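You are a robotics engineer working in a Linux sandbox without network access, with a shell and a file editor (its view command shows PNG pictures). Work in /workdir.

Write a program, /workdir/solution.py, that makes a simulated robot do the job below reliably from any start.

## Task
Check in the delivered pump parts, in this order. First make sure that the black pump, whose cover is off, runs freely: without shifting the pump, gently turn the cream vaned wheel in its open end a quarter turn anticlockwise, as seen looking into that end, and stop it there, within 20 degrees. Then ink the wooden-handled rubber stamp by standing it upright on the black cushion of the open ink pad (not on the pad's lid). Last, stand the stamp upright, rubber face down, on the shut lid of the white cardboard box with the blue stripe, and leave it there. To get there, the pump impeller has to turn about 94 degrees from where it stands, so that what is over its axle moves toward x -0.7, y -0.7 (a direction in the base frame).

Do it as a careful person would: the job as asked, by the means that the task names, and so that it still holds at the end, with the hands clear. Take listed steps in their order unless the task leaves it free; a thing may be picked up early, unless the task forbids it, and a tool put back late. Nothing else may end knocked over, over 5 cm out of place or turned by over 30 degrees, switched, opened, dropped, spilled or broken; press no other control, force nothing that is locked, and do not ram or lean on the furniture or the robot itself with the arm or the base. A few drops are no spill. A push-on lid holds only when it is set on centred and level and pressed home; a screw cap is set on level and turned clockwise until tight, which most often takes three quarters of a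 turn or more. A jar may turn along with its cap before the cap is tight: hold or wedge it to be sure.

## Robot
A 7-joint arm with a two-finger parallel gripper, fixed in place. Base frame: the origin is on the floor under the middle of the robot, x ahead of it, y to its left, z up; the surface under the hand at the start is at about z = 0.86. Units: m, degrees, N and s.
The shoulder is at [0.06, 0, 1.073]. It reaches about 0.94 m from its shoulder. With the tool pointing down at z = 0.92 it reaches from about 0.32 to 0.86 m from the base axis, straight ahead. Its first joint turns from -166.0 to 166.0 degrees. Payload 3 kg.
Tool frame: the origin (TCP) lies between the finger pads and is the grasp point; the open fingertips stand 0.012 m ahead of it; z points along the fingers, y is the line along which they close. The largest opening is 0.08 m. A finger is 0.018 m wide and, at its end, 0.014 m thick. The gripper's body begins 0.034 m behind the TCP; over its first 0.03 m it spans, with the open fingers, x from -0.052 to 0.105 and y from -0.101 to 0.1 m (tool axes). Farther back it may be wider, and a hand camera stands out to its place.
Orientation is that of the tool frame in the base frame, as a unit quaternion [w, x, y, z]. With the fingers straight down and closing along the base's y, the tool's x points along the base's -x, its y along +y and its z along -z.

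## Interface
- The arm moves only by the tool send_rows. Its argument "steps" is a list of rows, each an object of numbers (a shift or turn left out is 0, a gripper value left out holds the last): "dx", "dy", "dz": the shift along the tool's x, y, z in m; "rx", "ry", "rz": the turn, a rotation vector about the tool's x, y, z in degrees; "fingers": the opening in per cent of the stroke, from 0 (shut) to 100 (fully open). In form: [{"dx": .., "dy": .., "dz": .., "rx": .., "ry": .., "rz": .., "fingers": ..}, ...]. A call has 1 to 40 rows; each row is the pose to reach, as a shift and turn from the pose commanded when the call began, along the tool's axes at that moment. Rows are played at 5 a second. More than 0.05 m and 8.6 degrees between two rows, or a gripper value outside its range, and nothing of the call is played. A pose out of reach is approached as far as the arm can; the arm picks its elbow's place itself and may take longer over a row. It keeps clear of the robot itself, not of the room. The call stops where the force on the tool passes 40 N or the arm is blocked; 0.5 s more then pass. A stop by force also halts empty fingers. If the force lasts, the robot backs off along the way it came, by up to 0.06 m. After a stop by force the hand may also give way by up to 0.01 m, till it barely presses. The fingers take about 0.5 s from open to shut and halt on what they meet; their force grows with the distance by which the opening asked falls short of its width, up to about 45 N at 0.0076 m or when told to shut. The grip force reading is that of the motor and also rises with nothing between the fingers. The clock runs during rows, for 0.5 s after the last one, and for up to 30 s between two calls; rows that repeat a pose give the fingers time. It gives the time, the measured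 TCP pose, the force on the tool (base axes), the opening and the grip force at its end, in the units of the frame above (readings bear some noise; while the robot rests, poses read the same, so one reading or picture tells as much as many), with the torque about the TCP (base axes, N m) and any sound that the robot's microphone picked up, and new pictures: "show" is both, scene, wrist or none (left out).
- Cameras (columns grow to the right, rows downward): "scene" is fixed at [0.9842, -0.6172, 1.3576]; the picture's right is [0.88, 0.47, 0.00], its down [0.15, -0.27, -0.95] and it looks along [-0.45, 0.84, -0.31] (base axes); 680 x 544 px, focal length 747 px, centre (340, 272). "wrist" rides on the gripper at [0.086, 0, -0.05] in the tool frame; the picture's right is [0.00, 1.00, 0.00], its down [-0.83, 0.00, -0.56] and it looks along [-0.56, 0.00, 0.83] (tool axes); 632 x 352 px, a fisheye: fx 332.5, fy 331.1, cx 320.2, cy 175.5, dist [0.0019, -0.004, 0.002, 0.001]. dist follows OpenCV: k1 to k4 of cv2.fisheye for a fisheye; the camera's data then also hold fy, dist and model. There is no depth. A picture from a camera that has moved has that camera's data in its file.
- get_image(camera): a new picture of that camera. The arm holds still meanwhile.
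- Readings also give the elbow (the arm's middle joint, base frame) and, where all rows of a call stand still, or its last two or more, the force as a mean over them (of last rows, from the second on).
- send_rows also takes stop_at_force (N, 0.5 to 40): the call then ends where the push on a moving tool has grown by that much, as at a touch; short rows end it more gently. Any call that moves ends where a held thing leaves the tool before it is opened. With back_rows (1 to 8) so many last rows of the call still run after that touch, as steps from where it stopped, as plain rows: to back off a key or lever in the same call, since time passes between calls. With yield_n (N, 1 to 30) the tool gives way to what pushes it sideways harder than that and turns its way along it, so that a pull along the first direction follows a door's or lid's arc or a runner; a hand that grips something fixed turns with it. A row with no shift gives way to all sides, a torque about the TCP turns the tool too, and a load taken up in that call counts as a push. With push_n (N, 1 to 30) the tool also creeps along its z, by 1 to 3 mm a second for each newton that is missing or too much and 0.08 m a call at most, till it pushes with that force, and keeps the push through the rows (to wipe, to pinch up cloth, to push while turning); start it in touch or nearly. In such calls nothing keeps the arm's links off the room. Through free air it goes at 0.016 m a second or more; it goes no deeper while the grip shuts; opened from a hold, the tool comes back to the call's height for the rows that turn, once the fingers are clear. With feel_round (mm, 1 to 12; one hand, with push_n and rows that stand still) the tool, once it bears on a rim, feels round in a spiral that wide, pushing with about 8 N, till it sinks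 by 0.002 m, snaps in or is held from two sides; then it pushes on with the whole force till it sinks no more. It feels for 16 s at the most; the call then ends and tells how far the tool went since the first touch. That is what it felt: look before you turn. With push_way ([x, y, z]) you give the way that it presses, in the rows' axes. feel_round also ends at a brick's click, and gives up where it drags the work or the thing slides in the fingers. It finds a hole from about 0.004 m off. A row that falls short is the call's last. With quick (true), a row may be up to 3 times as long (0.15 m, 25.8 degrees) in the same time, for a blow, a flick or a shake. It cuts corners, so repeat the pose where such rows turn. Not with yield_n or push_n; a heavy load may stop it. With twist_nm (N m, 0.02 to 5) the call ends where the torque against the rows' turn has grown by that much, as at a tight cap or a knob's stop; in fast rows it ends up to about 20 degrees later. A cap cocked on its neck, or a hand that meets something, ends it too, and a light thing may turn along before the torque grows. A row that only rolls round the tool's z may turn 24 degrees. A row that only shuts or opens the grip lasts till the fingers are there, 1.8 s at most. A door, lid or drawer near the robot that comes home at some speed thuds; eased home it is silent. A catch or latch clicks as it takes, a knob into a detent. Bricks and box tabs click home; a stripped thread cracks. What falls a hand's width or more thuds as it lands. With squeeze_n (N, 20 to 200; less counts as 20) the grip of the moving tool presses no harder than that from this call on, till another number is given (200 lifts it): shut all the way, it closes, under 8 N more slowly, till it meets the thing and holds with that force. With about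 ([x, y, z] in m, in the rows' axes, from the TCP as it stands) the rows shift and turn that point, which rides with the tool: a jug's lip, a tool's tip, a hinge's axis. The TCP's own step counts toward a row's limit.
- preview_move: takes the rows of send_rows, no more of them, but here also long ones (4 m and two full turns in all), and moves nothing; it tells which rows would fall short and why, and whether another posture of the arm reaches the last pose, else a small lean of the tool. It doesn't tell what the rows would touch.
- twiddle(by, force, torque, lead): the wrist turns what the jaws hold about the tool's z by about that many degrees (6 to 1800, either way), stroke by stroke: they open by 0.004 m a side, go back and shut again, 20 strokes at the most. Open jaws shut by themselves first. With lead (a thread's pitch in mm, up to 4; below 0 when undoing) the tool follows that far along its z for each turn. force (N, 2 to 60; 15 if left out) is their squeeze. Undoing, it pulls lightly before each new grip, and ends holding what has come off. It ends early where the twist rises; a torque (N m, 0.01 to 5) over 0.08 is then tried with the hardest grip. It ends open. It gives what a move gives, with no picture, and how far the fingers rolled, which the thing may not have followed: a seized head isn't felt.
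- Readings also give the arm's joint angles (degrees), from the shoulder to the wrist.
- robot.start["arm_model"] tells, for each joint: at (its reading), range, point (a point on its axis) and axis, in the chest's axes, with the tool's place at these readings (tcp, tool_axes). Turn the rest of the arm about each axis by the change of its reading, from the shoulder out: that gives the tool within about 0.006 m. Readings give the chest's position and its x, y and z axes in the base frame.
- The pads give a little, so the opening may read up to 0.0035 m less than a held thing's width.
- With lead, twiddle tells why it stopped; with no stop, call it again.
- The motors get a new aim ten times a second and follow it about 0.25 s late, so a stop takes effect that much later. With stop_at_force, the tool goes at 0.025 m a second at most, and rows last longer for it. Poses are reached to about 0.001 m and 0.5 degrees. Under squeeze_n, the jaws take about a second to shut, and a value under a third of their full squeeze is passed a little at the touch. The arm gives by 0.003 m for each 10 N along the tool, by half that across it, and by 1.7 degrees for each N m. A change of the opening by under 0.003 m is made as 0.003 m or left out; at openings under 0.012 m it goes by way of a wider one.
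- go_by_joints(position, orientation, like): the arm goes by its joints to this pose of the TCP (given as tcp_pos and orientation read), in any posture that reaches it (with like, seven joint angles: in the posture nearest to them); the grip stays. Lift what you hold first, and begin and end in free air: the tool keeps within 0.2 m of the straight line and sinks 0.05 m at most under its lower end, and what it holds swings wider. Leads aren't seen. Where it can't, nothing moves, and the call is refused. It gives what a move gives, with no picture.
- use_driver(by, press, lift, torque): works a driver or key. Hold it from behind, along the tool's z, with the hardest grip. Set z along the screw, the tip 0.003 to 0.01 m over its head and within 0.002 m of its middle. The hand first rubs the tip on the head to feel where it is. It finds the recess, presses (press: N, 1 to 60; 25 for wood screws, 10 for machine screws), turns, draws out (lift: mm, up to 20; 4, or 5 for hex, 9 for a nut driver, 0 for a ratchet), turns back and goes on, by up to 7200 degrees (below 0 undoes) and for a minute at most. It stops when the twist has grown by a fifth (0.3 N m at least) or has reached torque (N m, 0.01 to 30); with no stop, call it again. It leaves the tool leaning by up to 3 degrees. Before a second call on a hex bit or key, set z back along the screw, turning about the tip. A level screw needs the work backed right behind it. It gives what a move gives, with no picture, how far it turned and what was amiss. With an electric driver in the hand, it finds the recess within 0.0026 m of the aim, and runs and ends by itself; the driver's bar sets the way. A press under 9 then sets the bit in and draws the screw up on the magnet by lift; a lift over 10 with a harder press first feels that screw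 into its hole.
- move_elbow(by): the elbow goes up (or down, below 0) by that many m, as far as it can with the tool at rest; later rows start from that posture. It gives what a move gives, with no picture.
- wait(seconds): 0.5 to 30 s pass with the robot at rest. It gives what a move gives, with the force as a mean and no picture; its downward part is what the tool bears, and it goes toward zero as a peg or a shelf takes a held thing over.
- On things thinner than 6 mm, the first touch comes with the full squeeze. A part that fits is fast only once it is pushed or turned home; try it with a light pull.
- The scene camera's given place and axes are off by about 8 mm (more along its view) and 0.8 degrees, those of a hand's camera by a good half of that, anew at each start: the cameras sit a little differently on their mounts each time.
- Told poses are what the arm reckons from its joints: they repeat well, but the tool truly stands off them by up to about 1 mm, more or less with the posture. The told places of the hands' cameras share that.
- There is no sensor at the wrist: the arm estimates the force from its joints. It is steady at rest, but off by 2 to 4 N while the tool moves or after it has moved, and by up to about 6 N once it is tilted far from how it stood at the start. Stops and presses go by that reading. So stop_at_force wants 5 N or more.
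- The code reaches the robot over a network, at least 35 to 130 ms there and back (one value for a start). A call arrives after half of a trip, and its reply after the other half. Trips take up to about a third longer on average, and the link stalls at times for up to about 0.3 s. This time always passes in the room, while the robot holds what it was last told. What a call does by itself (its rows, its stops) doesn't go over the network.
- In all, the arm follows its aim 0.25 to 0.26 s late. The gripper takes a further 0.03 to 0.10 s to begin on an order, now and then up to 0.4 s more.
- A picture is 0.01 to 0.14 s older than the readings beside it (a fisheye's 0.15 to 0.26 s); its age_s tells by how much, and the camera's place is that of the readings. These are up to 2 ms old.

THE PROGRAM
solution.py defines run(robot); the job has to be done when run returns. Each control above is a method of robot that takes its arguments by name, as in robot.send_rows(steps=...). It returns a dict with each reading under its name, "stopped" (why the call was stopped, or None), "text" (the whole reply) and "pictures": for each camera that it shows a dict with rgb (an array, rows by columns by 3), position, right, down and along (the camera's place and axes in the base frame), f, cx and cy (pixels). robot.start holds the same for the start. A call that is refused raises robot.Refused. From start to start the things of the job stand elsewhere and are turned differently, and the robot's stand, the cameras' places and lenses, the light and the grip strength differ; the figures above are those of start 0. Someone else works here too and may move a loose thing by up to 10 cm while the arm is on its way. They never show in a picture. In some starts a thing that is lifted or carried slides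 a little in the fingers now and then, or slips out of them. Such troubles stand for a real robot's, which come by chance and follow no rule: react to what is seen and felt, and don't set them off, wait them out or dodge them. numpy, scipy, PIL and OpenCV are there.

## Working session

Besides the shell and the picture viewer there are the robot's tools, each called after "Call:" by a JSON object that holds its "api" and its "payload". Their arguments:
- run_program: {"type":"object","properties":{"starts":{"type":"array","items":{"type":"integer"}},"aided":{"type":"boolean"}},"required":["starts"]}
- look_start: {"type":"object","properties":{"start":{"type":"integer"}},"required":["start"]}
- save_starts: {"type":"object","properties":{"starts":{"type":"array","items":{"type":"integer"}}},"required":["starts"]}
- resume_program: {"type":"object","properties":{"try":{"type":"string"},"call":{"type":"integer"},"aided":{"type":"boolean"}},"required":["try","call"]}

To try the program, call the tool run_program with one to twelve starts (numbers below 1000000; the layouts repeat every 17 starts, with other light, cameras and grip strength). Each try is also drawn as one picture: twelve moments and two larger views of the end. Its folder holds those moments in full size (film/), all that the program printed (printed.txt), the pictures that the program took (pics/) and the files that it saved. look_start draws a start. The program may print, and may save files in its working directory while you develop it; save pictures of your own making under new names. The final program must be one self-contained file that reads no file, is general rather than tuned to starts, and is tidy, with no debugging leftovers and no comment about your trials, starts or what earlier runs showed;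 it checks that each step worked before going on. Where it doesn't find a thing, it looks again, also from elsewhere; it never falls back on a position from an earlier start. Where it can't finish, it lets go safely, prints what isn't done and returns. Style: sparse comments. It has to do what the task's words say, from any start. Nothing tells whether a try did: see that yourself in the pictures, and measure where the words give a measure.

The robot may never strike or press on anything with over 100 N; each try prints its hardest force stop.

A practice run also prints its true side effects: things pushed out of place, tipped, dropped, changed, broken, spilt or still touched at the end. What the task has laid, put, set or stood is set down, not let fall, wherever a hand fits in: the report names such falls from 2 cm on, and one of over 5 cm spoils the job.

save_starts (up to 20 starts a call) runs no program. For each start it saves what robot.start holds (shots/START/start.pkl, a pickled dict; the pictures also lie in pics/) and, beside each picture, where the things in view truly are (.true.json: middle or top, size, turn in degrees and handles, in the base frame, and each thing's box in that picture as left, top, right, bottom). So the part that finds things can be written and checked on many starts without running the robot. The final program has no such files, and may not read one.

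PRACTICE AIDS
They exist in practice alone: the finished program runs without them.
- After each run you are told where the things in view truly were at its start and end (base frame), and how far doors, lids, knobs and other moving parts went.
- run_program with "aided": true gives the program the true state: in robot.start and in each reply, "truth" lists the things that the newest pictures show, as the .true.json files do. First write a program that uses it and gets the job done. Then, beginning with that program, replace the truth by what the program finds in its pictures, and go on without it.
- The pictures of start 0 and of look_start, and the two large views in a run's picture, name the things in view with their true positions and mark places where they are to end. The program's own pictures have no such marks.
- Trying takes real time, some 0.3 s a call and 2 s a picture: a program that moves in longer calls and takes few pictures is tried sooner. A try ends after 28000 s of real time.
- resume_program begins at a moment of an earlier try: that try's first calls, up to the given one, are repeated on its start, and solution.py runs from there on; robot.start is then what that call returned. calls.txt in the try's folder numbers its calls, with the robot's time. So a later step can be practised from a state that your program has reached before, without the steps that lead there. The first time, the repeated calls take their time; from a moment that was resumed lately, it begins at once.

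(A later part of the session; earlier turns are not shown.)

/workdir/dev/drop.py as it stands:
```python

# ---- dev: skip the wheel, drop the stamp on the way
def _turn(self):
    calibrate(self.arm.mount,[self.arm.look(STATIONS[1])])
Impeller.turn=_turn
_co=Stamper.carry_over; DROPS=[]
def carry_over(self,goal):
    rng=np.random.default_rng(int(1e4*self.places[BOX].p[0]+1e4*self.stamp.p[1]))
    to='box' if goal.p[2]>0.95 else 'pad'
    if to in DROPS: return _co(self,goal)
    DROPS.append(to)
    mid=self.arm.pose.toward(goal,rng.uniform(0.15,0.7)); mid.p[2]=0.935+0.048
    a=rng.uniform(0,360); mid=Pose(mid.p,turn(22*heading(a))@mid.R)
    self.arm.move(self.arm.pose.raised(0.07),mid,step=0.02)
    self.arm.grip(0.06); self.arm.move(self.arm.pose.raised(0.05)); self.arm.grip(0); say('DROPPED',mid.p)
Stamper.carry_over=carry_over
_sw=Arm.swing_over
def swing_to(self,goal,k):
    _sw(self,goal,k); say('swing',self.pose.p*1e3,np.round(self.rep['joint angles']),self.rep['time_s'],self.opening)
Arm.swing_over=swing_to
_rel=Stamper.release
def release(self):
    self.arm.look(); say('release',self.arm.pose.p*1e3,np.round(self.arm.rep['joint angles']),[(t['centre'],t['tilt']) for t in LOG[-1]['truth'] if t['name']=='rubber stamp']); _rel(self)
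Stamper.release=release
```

```bash
cd /workdir/dev && ls -la && cat mk.sh && wc -l see.py act.py tail.py drop.py && cat see.py
```

```text
total 304
drwxr-xr-x 2 agent agent  4096 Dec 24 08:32 .
drwxr-xr-x 8 agent agent  4096 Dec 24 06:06 ..
-rw-r--r-- 1 agent agent 21244 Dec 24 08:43 act.py
-rw-r--r-- 1 agent agent  3236 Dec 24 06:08 cam.py
-rw-r--r-- 1 agent agent  1182 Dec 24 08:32 drop.py
-rw-r--r-- 1 agent agent  1095 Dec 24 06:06 e1.py
-rw-r--r-- 1 agent agent  3595 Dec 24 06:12 e2.py
-rw-r--r-- 1 agent agent  3824 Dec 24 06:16 e3.py
-rw-r--r-- 1 agent agent   498 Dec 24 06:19 e4.py
-rw-r--r-- 1 agent agent   816 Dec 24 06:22 fix.pkl
-rw-r--r-- 1 agent agent   176 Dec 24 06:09 fix1.npy
-rw-r--r-- 1 agent agent  2290 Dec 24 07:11 h.py
-rw-r--r-- 1 agent agent  2364 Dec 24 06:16 lib0.py
-rw-r--r-- 1 agent agent 47308 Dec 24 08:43 main.py
-rwxr-xr-x 1 agent agent   257 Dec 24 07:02 mk.sh
-rw-r--r-- 1 agent agent 25415 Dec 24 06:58 p1.py
-rw-r--r-- 1 agent agent   609 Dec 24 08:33 post.py
-rw-r--r-- 1 agent agent 26064 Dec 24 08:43 see.py
-rw-r--r-- 1 agent agent 25493 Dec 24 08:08 see_old.py
-rw-r--r-- 1 agent agent   588 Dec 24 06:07 sheet.py
-rw-r--r-- 1 agent agent   713 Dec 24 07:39 t1.py
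-rw-r--r-- 1 agent agent   613 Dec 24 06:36 t10.py
-rw-r--r-- 1 agent agent   711 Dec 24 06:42 t11.py
-rw-r--r-- 1 agent agent   468 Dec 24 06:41 t12.py
-rw-r--r-- 1 agent agent  1296 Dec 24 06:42 t13.py
-rw-r--r-- 1 agent agent   570 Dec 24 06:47 t14.py
-rw-r--r-- 1 agent agent  1175 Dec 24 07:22 t15.py
-rw-r--r-- 1 agent agent   259 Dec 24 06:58 t16.py
-rw-r--r-- 1 agent agent   792 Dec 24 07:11 t17.py
-rw-r--r-- 1 agent agent   493 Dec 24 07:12 t18.py
-rw-r--r-- 1 agent agent   776 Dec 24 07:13 t19.py
-rw-r--r-- 1 agent agent  1114 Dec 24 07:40 t2.py
-rw-r--r-- 1 agent agent  1194 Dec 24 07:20 t20.py
-rw-r--r-- 1 agent agent   468 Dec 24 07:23 t21.py
-rw-r--r-- 1 agent agent   654 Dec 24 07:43 t3.py
-rw-r--r-- 1 agent agent  1101 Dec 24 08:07 t4.py
-rw-r--r-- 1 agent agent   608 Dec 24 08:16 t5.py
-rw-r--r-- 1 agent agent   603 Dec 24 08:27 t6.py
-rw-r--r-- 1 agent agent  1018 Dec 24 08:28 t7.py
-rw-r--r-- 1 agent agent  1255 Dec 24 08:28 t8.py
-rw-r--r-- 1 agent agent   827 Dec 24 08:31 t9.py
-rw-r--r-- 1 agent agent  2341 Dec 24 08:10 tail.py
#!/bin/sh
cd /workdir/dev; cat see.py act.py > main.py
if [ "$1" = final ]; then cp main.py ../solution.py; else cat main.py tail.py $1 > ../solution.py; fi
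python -c "import ast,sys; ast.parse(open('/workdir/solution.py').read())"; python -c "import main"
  557 see.py
  480 act.py
   48 tail.py
   24 drop.py
 1109 total
"""Turn the pump's impeller a quarter turn, ink the rubber stamp and stand it on the box."""
from dataclasses import dataclass
from functools import cached_property
from itertools import chain, pairwise, product
from typing import Callable, NamedTuple

import cv2
import numpy as np
from scipy.optimize import least_squares, minimize
from scipy.spatial.transform import Rotation

UP = np.array([0.0, 0.0, 1.0])
BENCH = 0.86
REACH = (0.25, 0.92)
FULL_OPENING = 0.08

AXLE_HEIGHT = 0.058
WHEEL_RADIUS = 0.028
VANE_HEIGHT = 0.0075
VANE_PITCH = 60.0

CUSHION = np.array([0.0, -0.036, 0.014])
CUSHION_HALF = np.array([0.048, 0.029])
PAD_HALF = np.array([0.0543, 0.0717])
BOX_HEIGHT = 0.055
BOX_HALF = np.array([0.056, 0.0465])

# The stamp's frame has its origin in the middle of the rubber face and x along the block.
STAMP_HALF = np.array([0.030, 0.014])
STAMP_MIDDLE = np.array([0.0, 0.0, 0.035])
UNDER_KNOB = np.array([0.0, 0.0, 0.048])
KNOB = np.array([0.0, 0.0, 0.0623])
KNOB_RADIUS = 0.0153


class Pose(NamedTuple):
    p: np.ndarray
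    R: np.ndarray

    def place(self, points):
        return self.p + np.asarray(points) @ self.R.T

    def local(self, points):
        return (np.asarray(points) - self.p) @ self.R

    def times(self, other):
        return Pose(self.place(other.p), self.R @ other.R)

    def inverse(self):
        return Pose(-self.p @ self.R, self.R.T)

    def raised(self, height):
        return Pose(self.p + height * UP, self.R)

    def toward(self, other, share):
        way = Rotation.from_matrix(self.R.T @ other.R).as_rotvec(degrees=True)
        return Pose(self.p + share * (other.p - self.p), self.R @ turn(share * way))

    @property
    def yaw(self):
        return bearing(self.R[:, 0])


def unit(v):
    return v / (np.linalg.norm(v, axis=-1, keepdims=True) + 1e-12)


def bearing(v):
    return float(np.degrees(np.arctan2(v[1], v[0])))


def heading(degrees):
    return np.array([np.cos(np.radians(degrees)), np.sin(np.radians(degrees)), 0.0])


def turn(degrees):
    return Rotation.from_rotvec(degrees, degrees=True).as_matrix()


def level(x, y, z, yaw):
    return Pose(np.array([x, y, z]), turn(yaw * UP))


def wrap(angle, period=360.0):
    return (angle + period / 2) % period - period / 2


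def ramp(value, low, high):
    return np.clip((value - low) / (high - low), 0, 1)


def tilt_of(R):
    return float(np.degrees(np.arccos(np.clip(R[2, 2], -1, 1))))


def angle_between(a, b):
    return float(np.degrees(Rotation.from_matrix(a.R.T @ b.R).magnitude()))


def in_reach(points):
    radius = np.linalg.norm(points[..., :2], axis=-1)
    return (radius > REACH[0]) & (radius < REACH[1])


# ---------------------------------------------------------------- pictures

# The hand camera's nominal mount in the tool frame (columns: right, down, along).
CAMERA = Pose(np.array([0.0862, 0.0, -0.0508]),
              np.array([[0.0, -0.8269, -0.5624], [1.0, 0.0, 0.0], [0.0, -0.5624, 0.8269]]))


class Mount:
    """How the hand camera truly sits, relative to where it is told to be."""
    error = Pose(np.zeros(3), np.eye(3))


class View:
    """One picture of the hand camera, with its geometry and colour maps."""

    def __init__(self, picture, opening, mount):
        u, _, vt = np.linalg.svd(np.column_stack([picture[k] for k in ("right", "down", "along")]))
        self.told = Pose(np.asarray(picture["position"], float), u @ vt)
        self.focal = np.array([picture["f"], picture["fy"]])
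        self.centre = np.array([picture["cx"], picture["cy"]])
        self.bend = np.r_[np.asarray(picture["dist"], float)[::-1], 1.0]
        self.opening, self.mount = opening, mount
        rgb = cv2.GaussianBlur(np.asarray(picture["rgb"], np.float32), (0, 0), 0.7)
        light = rgb.mean(axis=2)
        low, high = np.percentile(light, [70, 95])
        self.rgb = rgb / np.median(rgb[(light >= low) & (light <= high)], axis=0)
        self.grey = self.rgb.mean(axis=2)

    @property
    def camera(self):
        return self.told.times(self.mount.error)

    def lens(self, q):
        side = np.hypot(q[..., 0], q[..., 1]) + 1e-12
        angle = np.arctan2(side, q[..., 2])
        return q[..., :2] * (angle * np.polyval(self.bend, angle ** 2) / side)[..., None] * self.focal + self.centre

    def pixels(self, points):
        return self.lens(self.camera.local(points))

    def tool_pixels(self, points, error):
        return self.lens(CAMERA.times(error).local(points))

    def hit(self, pixels, z):
        """Where the pixels' rays meet the level z."""
        m = (np.asarray(pixels, float) - self.centre) / self.focal
        bent = np.linalg.norm(m, axis=-1, keepdims=True)
        angle = bent / np.polyval(self.bend, bent ** 2)
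        ray = np.concatenate([unit(m) * np.sin(angle), np.cos(angle)], axis=-1) @ self.camera.R.T
        return self.camera.p + ray * (z - self.camera.p[2]) / np.minimum(ray[..., 2:], -1e-3)

    @staticmethod
    def read(image, pixels):
        flat = pixels.reshape(-1, 2).astype(np.float32)
        grid = np.pad(flat, ((0, -len(flat) % 1024), (0, 0))).reshape(-1, 1024, 2)
        values = cv2.remap(image, grid, None, cv2.INTER_LINEAR)
        return values.reshape(-1)[:len(flat)].reshape(pixels.shape[:-1])

    @cached_property
    def warmth(self):
        return (self.rgb[..., 0] - self.rgb[..., 2]) / (3 * self.grey + 0.08)

    @cached_property
    def wood(self):
        red, green, blue = np.moveaxis(self.rgb, 2, 0)
        hue = (green - blue) / np.maximum(red - blue, 0.02)
        strength = (red - blue) / (1.5 * self.grey + 0.6)
        return (ramp(strength, 0.08, 0.15) * ramp(hue, 0.15, 0.28) * ramp(hue, 0.80, 0.68)).astype(np.float32)

    @cached_property
    def clear(self):
        """1 where the fingers do not hide the room."""
        mask = np.ones(self.grey.shape, np.float32)
        for side in (-1, 1):
            corners = [(x, side * (self.opening / 2 + y), z) for x in (-0.011, 0.011)
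                       for y, z in ((-0.001, 0.012), (0.015, 0.012), (-0.001, -0.008), (0.028, -0.022), (0.01, -0.03))]
            outline = self.tool_pixels(corners, self.mount.error)
            cv2.fillConvexPoly(mask, cv2.convexHull(outline.astype(np.int32)), 0)
        return mask

    def clear_of(self, stamp):
        """As clear, but also 0 where the stamp hides the room."""
        mask = self.clear.copy()
        if stamp is not None:
            for outline, _ in stamp_outlines(self, stamp):
                cv2.fillConvexPoly(mask, cv2.convexHull(outline.astype(np.int32)), 0)
        return cv2.erode(mask, np.ones((7, 7), np.uint8))


def fit_edges(pairs, views, masks, guess, spread, reaches, tolerance=1.5, black=0.0, sharp=0.01):
    """Fit parameters so that pairs(x, view), the pixels (dark side, light side), straddle edges.

    Returns the parameters and, for each view, the share of visible points that lie on an edge.
    """
    x = guess = np.asarray(guess, float)

    def gaps(x, marks):
        return [((np.mean(pairs(x, view), axis=0) - spot) * normal).sum(axis=1)[found]
                for view, (spot, normal, found, *_) in zip(views, marks)]

    for reach in reaches:
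        marks = []
        offsets = np.arange(-reach - 1, reach + 1.1, 0.5)
        for view, mask in zip(views, masks):
            dark, light = pairs(x, view)
            middle, normal = (dark + light) / 2, unit(light - dark)
            line = middle[:, None] + offsets[:, None] * normal[:, None]
            profile = np.maximum(view.read(view.grey, line), black)
            slope = profile[:, 2:] - profile[:, :-2]
            rows, k = np.arange(len(slope)), slope[:, 1:-1].argmax(axis=1) + 1
            before, peak, after = slope[rows, k - 1], slope[rows, k], slope[rows, k + 1]
            shift = np.clip((after - before) / (4 * peak - 2 * before - 2 * after + 1e-9), -0.5, 0.5)
            seen = view.read(mask, line).min(axis=1) > 0.99
            found = seen & (peak > 0.015 + 0.08 * profile[rows, k + 1])
            marks.append((middle + (offsets[k + 1] + shift / 2)[:, None] * normal, normal, found, seen, peak[found]))
        slack = max(0.6, reach / 4)
        # Sharp edges outweigh those of shadows.
        weight = np.minimum(np.concatenate([mark[4] for mark in marks]) / sharp, 1)

        def misfit(x):
            gap = np.concatenate(gaps(x, marks))
            return np.r_[weight * np.sign(gap) * slack * np.sqrt(np.log1p((gap / slack) ** 2)), (x - guess) / spread]

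        x = least_squares(misfit, x, x_scale=spread, max_nfev=20).x
    return x, [np.sum(np.abs(gap) < tolerance) / max(mark[3].sum(), 0.3 * len(mark[3]))
               for gap, mark in zip(gaps(x, marks), marks)]


def calibrate(mount, views):
    """Find the camera's true mount from the outlines of the open finger pads; True if they fit."""
    pad_edges = [((0.0088, 0.0088, -0.0045), (0.0088, 0.0088, 0.0070), (0, 1, 0), 10),
                 ((0.0088, 0.0000, 0.0090), (0.0088, 0.0072, 0.0090), (0, 0, 1), 8)]
    points = np.vstack([np.linspace(a, b, n) for a, b, _, n in pad_edges]) + [0, 0.04, 0]
    outward = np.vstack([np.tile(way, (n, 1)) for _, _, way, n in pad_edges]) * 0.0009
    sides = np.array([np.vstack([half, half * [1, -1, 1]]) for half in (points - outward, points + outward)])

    steps = np.arange(-0.016, 0.0161, 0.001)
    shifts = np.stack(np.meshgrid(steps, steps, 1.5 * steps[::2]), axis=-1).reshape(-1, 1, 1, 3)
    pixels = views[0].lens(CAMERA.local(sides) - shifts)
    score = 0
    for view in views:
        dark, light = np.moveaxis(view.read(view.grey, pixels), 1, 0)
        inside = view.read(np.ones_like(view.grey), pixels).min(axis=1) > 0.99
        score += (inside * np.clip((light - dark) / (light + dark + 0.05), -0.1, 0.3)).sum(axis=1)
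    guess = np.r_[shifts[np.argmax(score)].ravel(), 0]
    x, shares = fit_edges(lambda x, view: view.tool_pixels(sides, Pose(x[:3], turn(x[3] * UP))), views,
                          [np.ones_like(view.grey) for view in views], guess, np.array([0.005] * 3 + [0.5]), (4, 2))
    if max(shares) < 0.7:
        return False
    mount.error = Pose(x[:3], turn(x[3] * UP))
    return True


# ---------------------------------------------------------------- the impeller

def wheel_pose(x, y, z, facing):
    """The wheel's frame: origin in the middle of its disc, x to the viewer's right, y up, z along the axle."""
    return Pose(np.array([x, y, z]), np.column_stack([heading(facing + 90), UP, heading(facing)]))


def ring(radius, depth, degrees):
    a = np.radians(degrees)
    return np.stack(np.broadcast_arrays(radius * np.cos(a), radius * np.sin(a), depth), axis=-1)


def spot_wheels(view):
    """Rough poses of a light disc within the black mouth of the pump: the best one, if any."""
    shade = np.log(view.grey + 0.05)
    spots = cv2.GaussianBlur(shade, (0, 0), 4) - cv2.GaussianBlur(shade, (0, 0), 22)
    rows, columns = np.nonzero((spots > 0.15)[::3, ::3] & (view.clear > 0)[::3, ::3])
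    centres = view.hit(3 * np.column_stack([columns, rows]), BENCH + AXLE_HEIGHT)
    centres = centres[in_reach(centres)]
    around = np.arange(0, 360, 20)
    disc = np.vstack([ring(0.011, 0.002, around[::2]), ring(0.021, 0.002, around)])
    mouth = np.vstack([ring(0.034, -0.002, around), ring(0.040, -0.002, around), ring(0.044, -0.03, around[2:8])])
    best = (0.25, [])
    for facing in range(0, 360, 15):
        at = centres[unit(view.camera.p - centres) @ heading(facing) > 0.35]
        if len(at):
            axes = wheel_pose(0, 0, 0, facing).R
            inner, outer = (view.pixels(at[:, None] + points @ axes.T) for points in (disc, mouth))
            light = np.percentile(view.read(view.grey, inner), 20, axis=1)
            around_it = np.where(view.read(view.clear, outer) > 0.99, view.read(view.grey, outer), 0.6)
            dark = np.minimum(around_it, 0.6).mean(axis=1)
            score = (np.minimum(light, 0.6) - dark) / (np.minimum(light, 0.6) + dark)
            if score.max() > best[0]:
                best = (score.max(), [wheel_pose(*at[score.argmax()], facing)])
    return best[1]


def fit_wheel(views, wheel, spread, reaches):
    """Refine the wheel's pose on the rim of its disc; None if any view does not bear it out."""
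    around = np.arange(0, 360, 5)
    outward = ring(1.0, 0.0, around)

    def pairs(x, view):
        pose = wheel_pose(*x)
        # Where the rim's own side is in sight, its rear edge makes the outline.
        rear = outward @ wheel.local(view.camera.p) > WHEEL_RADIUS
        rim = WHEEL_RADIUS * outward - np.outer(rear, [0, 0, 0.0012])
        return view.pixels(pose.place([rim + 0.001 * outward, rim - 0.001 * outward]))

    x, shares = fit_edges(pairs, views, [view.clear for view in views], [*wheel.p, bearing(wheel.R[:, 2])],
                          np.array([spread, spread, spread / 4, spread * 700]), reaches)
    return wheel_pose(*x) if min(shares) > 0.55 else None


def vane_phase(view, wheel):
    """The angle of the vanes, anticlockwise from the right and within one pitch; None if unclear."""
    phases = np.arange(0, VANE_PITCH, 0.5)
    angles = (phases[:, None] + np.arange(0, 360, VANE_PITCH))[..., None]
    crest = ring(np.linspace(0.009, 0.023, 10), VANE_HEIGHT, angles)
    across = ring(0.002, 0.0, angles + 90)
    pixels = view.pixels(wheel.place([crest - across, crest, crest + across]))
    left, top, right = view.read(view.grey, pixels)
    seen = view.read(view.clear, pixels).min(axis=0) > 0.99
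    ridge = np.clip((2 * top - left - right - 0.5 * np.abs(left - right)) / (2 * top + 0.02), -0.1, 0.2)
    score = (ridge * seen).sum(axis=(1, 2)) / np.maximum(seen.sum(axis=(1, 2)), 20)
    return phases[score.argmax()] if score.max() > 0.07 else None


# ---------------------------------------------------------------- the ink pad and the box

# Prints seen from above: rectangles (x0, x1, y0, y1) with their (lightness, warmth), later ones on top.
PAD_PRINT = [((-0.066, 0.066, -0.083, 0.083), (0.90, 0)),
             ((-0.054, 0.054, -0.071, 0.071), (0.15, 0)),
             ((-0.048, 0.048, -0.065, -0.007), (0.18, 0)),
             ((-0.049, 0.049, 0.006, 0.066), (0.35, 0))]
BOX_PRINT = [((-0.055, 0.055, -0.047, 0.043), (0.50, 0.10)),
             ((-0.050, 0.050, -0.047, 0.043), (0.90, 0.02)),
             ((-0.043, 0.043, -0.027, 0.036), (0.95, 0.05)),
             ((-0.037, 0.037, -0.023, -0.008), (0.80, 0.05)),
             ((-0.033, 0.033, 0.002, 0.009), (0.62, 0.00)),
             ((-0.037, 0.037, 0.014, 0.027), (0.80, 0.03)),
             ((-0.018, 0.018, 0.016, 0.024), (0.65, 0.28)),
             ((-0.043, 0.043, -0.0385, -0.0265), (0.36, -0.16)),
             ((0.006, 0.039, -0.035, -0.030), (0.60, -0.04))]


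def match_print(view, mask, patches, middle, span, cell, yaws):
    """Masked correlation of a flat print with the picture; the best (score, pose) for each yaw."""
    steps = np.arange(-span, span + cell / 2, cell)
    ground = middle + np.stack(np.broadcast_arrays(steps[None, :], steps[:, None], 0.0), axis=-1)
    pixels = view.pixels(ground)
    seen = (view.read(mask, pixels) > 0.99).astype(np.float32)
    blur = max(0.1, 0.4 * cell * view.focal[0] / max(view.camera.p[2] - middle[2], 0.1))
    layers = [seen * view.read(cv2.GaussianBlur(image, (0, 0), blur), pixels)
              for image in (np.minimum(view.grey, 1.1), 2 * view.warmth)]
    energy = layers[0] ** 2 + layers[1] ** 2
    half = int(np.hypot(*patches[0][0][::2]) / cell) + 2
    fine = (np.arange(3 * (2 * half + 1)) - 3 * half - 1) * cell / 3
    grid = np.stack(np.broadcast_arrays(fine[None, :], fine[:, None], 0.0), axis=-1)

    def slide(image, kernel):
        return cv2.filter2D(image, -1, kernel, borderType=cv2.BORDER_CONSTANT)

    results = []
    for yaw in yaws:
        x, y, _ = np.moveaxis(grid @ turn(yaw * UP), -1, 0)
        paint = np.zeros(x.shape + (3,), np.float32)
        for (x0, x1, y0, y1), (lightness, warmth) in patches:
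            paint[(x > x0) & (x < x1) & (y > y0) & (y < y1)] = (1, lightness, 2 * warmth)
        cover, *inks = cv2.split(cv2.resize(paint, (2 * half + 1,) * 2, interpolation=cv2.INTER_AREA))
        count = slide(seen, cover) + 1e-3
        cross, spread = 0, slide(energy, cover)
        own = slide(seen, (inks[0] ** 2 + inks[1] ** 2) / (cover + 1e-6))
        for layer, ink in zip(layers, inks):
            layer_sum, ink_sum = slide(layer, cover), slide(seen, ink)
            cross += slide(layer, ink) - layer_sum * ink_sum / count
            spread -= layer_sum ** 2 / count
            own -= ink_sum ** 2 / count
        floor = 0.01 * count
        score = cross / np.sqrt(np.maximum(spread, floor) * np.maximum(own, floor))
        score *= ramp(count / cover.sum(), 0.2, 0.45) * in_reach(ground)
        best = np.unravel_index(score.argmax(), score.shape)
        results.append((float(score[best]), level(*ground[best], yaw)))
    return sorted(results, key=lambda result: -result[0])


def search_print(view, mask, patches, z):
    """The distinct best places of a print anywhere in the picture."""
    middle = view.hit(view.centre, z)
    span = min(0.6, 1.6 * (view.camera.p[2] - z))
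    places = []
    for _, pose in match_print(view, mask, patches, middle, span, 0.005, range(0, 360, 10)):
        if all(np.linalg.norm(pose.p - other.p) > 0.03 or abs(wrap(pose.yaw - other.yaw)) > 45 for other in places):
            places.append(pose)
    return places[:4]


def fit_box(view, box, stamp):
    """The box's lid, if it is at about that pose; else None."""
    score, box = match_print(view, view.clear_of(stamp), BOX_PRINT, box.p, 0.088, 0.002,
                             box.yaw + np.arange(-8, 9, 2))[0]
    return box if score > 0.62 else None


def spot_boxes(view, stamp):
    places = search_print(view, view.clear_of(stamp), BOX_PRINT, BENCH + BOX_HEIGHT)
    return filter(None, (fit_box(view, place, stamp) for place in places))


def fit_pad(view, pad, stamp):
    """The ink pad, if it is at about that pose; else None. Its origin is under the hinge, the lid toward +y."""
    eye = pad.local(view.camera.p)
    along = np.linspace(0.1, 0.9, 12)[:, None]
    points, outward = [], []
    for end, height in ((-1, 0.015), (1, 0.0065)):
        sides = [((-1, 0), (-1, end), (-1, 0)), ((1, 0), (1, end), (1, 0)), ((-1, end), (1, end), (0, end))]
        for a, b, normal in sides:
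            line = (a + along * np.subtract(b, a)) * PAD_HALF
            wall_in_sight = (eye[:2] - line[0]) @ normal > 0
            points.append(np.column_stack([line, np.full(len(line), 0.0 if wall_in_sight else height)]))
            outward.append(np.tile((*normal, 0), (len(line), 1)) * 0.001)
    points, outward = np.vstack(points), np.vstack(outward)
    sides = np.array([points - outward, points + outward])
    tolerance = max(1.5, 0.002 * view.focal[0] / np.linalg.norm(eye))
    x, shares = fit_edges(lambda x, _: view.pixels(level(x[0], x[1], BENCH, x[2]).place(sides)), [view],
                          [view.clear_of(stamp)], [*pad.p[:2], pad.yaw], np.array([0.01, 0.01, 5.0]),
                          np.round(tolerance * np.array([6, 3, 2])), tolerance, black=0.3, sharp=0.3)
    return level(x[0], x[1], BENCH, x[2]) if shares[0] > 0.68 else None


def cushion_contrast(view, pad, stamp):
    """How much darker the half taken for the cushion is than the lid (log ratio); 0 if either is hidden."""
    x, y = np.meshgrid(np.linspace(-0.044, 0.044, 24), np.linspace(0.011, 0.061, 14))
    mask, shades = view.clear_of(stamp), []
    for end, height in ((-1, CUSHION[2]), (1, 0.002)):
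        pixels = view.pixels(pad.place(np.stack([x, end * y, np.full(x.shape, height)], axis=-1)))
        seen = (view.read(mask, pixels) > 0.99) & (view.read(view.wood, pixels) < 0.2)
        if seen.mean() < 0.08:
            return 0.0
        shades.append(np.median(view.read(view.grey, pixels)[seen]))
    return float(np.log(shades[1] / shades[0]))


def spot_pads(view, stamp):
    places = search_print(view, view.clear_of(stamp) * (view.wood < 0.3), PAD_PRINT, BENCH + CUSHION[2])
    pads = filter(None, (fit_pad(view, level(*place.p[:2], BENCH, place.yaw), stamp) for place in places))
    return (pad for pad in pads if cushion_contrast(view, pad, stamp) > 0.2)


# ---------------------------------------------------------------- the stamp

HANDLE = np.array([(KNOB[2], KNOB_RADIUS), (0.056, 0.0136), (0.0368, 0.0065), (0.022, 0.008)])  # height, radius
BLOCK = np.array([(0.003, 0.0288, 0.0127), (0.0048, 0.030, 0.0139), (0.0168, 0.030, 0.0139)])  # height, half sizes
CIRCLE = ring(1.0, 0.0, np.arange(0, 360, 20))[:, :2]
SQUARE = np.array([(1, -1), (1, 1), (-1, 1), (-1, -1)])
LABEL = np.array([(x, 0.0139, z) for x in (-0.025, 0.025) for z in (0.006, 0.0155)])
# How each part is painted: may be wood, must be wood, is rubber.
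PAINTS = {"wood": (255, 255, 0), "side": (255, 110, 0), "label": (255, 0, 0), "rubber": (0, 0, 255)}


def stamp_outlines(view, stamp):
    """The stamp's convex parts in the picture, back to front, as (pixels, kind)."""
    eye = stamp.local(view.camera.p)
    balls = np.outer(HANDLE[:, 0], UP)
    sight = unit(balls - eye)
    across = unit(np.cross(sight, [0.31, 0.17, 0.93]))
    circles = balls[:, None] + HANDLE[:, 1, None, None] * (CIRCLE @ np.stack([across, np.cross(sight, across)], axis=1))
    corners = np.array([np.column_stack([SQUARE * half, np.full(4, z)]) for z, *half in BLOCK])
    circles, (face, low, high) = view.pixels(stamp.place(circles)), view.pixels(stamp.place(corners))
    handle = [(np.vstack(circles[:3]), "wood"), (np.vstack(circles[2:]), "wood")]
    block, rubber = [(np.vstack([low, high]), "side")], [(np.vstack([face, low]), "rubber")]
    if abs(eye[1]) > LABEL[0, 1]:
        block.append((view.pixels(stamp.place(LABEL * [1, np.sign(eye[1]), 1])), "label"))
    if eye[2] > BLOCK[2, 0]:
        return rubber + block + [(high, "wood")] + handle
    return handle + block + rubber


def stamp_score(view, stamp):
    """About 1 where the stamp's outline covers wood and has none around it."""
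    outlines = stamp_outlines(view, stamp)
    corners = np.vstack([outline for outline, _ in outlines])
    margin = max(3, int(0.1 * np.ptp(corners, axis=0).max()))
    low = np.maximum(corners.min(axis=0).astype(int) - margin, 0)
    high = np.minimum(corners.max(axis=0).astype(int) + margin, view.grey.shape[::-1])
    if np.any(high - low < 4):
        return 0.0
    window = np.s_[low[1]:high[1], low[0]:high[0]]
    clear, wood = view.clear[window], view.wood[window]
    zoom = 2 if max(wood.shape) > 90 else 4
    paint = np.zeros((zoom * wood.shape[0], zoom * wood.shape[1], 3), np.uint8)
    for outline, kind in outlines:
        hull = cv2.convexHull(np.round(16 * (zoom * (outline - low + 0.5) - 0.5)).astype(np.int32))
        cv2.fillConvexPoly(paint, hull, PAINTS[kind], shift=4)
    paint = cv2.resize(paint, wood.shape[::-1], interpolation=cv2.INTER_AREA) / np.float32(255)
    maybe, surely, rubber = cv2.split(paint)
    near = cv2.dilate(maybe + rubber, np.ones((2 * margin - 1,) * 2, np.uint8))
    agree = np.sum(clear * np.minimum(wood, maybe))
    differ = np.sum(clear * (np.maximum(surely - wood, 0) + near * np.maximum(wood - maybe, 0)
                             + rubber * ramp(view.grey[window], 0.4, 0.7)))
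    hidden = 1 - np.sum(clear * maybe) / (cv2.contourArea(cv2.convexHull(corners.astype(np.float32))) + 1)
    return float(agree / (agree + differ + 1) * ramp(hidden, 0.85, 0.6))


def fit_stamp(views, stamp, motions, pivot=STAMP_MIDDLE):
    """Refine the stamp's pose. Each motion is a step (shift in m, turn in degrees) that it is free to make."""
    motions, centre = np.asarray(motions, float), stamp.place(pivot)

    def moved(x):
        step = x @ motions
        R = turn(step[3:]) @ stamp.R
        return Pose(centre + step[:3] - R @ pivot, R)

    x = np.zeros(len(motions))
    for size in (1.0, 0.3):
        fit = minimize(lambda x: -np.mean([stamp_score(view, moved(x)) for view in views]), x, method="Nelder-Mead",
                       options={"initial_simplex": x + size * np.vstack([np.zeros(len(x)), np.eye(len(x))]),
                                "xatol": 0.04, "fatol": 0.001, "maxfev": 70 * len(x)})
        x = fit.x
    return min(stamp_score(view, moved(x)) for view in views), moved(x)


FREE = np.diag([0.004, 0.004, 0.004, 8.0, 8.0, 8.0])
SLIDING = FREE[[0, 1, 5]]

# The ways it can rest: on its rubber, on a long side, on an end; each with the height of its middle.
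RESTS = [(np.eye(3), 0.035), (turn([90, 0, 0]), 0.016), (turn([0, 108, 0]), 0.0245)]


def spot_stamps(view, near=None):
    """Likely poses of the stamp at rest on the bench or at the box's height, best first."""
    solid = (view.wood * view.clear > 0.5).astype(np.uint8)
    _, _, stats, centres = cv2.connectedComponentsWithStats(cv2.morphologyEx(solid, cv2.MORPH_CLOSE, np.ones((3, 3))))
    fits = []
    for area, centre in zip(stats[1:, cv2.CC_STAT_AREA], centres[1:]):
        rough = view.hit(centre, BENCH + 0.05)
        size = area * (np.linalg.norm(rough - view.camera.p) / view.focal[0]) ** 2
        if not (in_reach(rough) and 0.0004 < size < 0.006):
            continue
        if near is not None and np.linalg.norm((rough - near)[:2]) > 0.2:
            continue
        guesses = []
        for floor, (R, height) in product((BENCH + 0.005, BENCH + BOX_HEIGHT), RESTS):
            middle = view.hit(centre, floor + height)
            poses = [Pose(middle - spin @ STAMP_MIDDLE, spin) for spin in turn(np.outer(range(0, 360, 20), UP)) @ R]
            guesses.append(max(poses, key=lambda pose: stamp_score(view, pose)))
        fits.append(max((fit_stamp([view], pose, SLIDING) for pose in guesses), key=merit))
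    return [pose for score, pose in sorted(fits, key=merit, reverse=True) if score > 0.72]


def has_fallen(stamp):
    return tilt_of(stamp.R) > 35


def merit(fit):
    """Wooden blocks and sticks pass more easily for a lying stamp than for a standing one."""
    score, stamp = fit
    return score - 0.06 * has_fallen(stamp)
```

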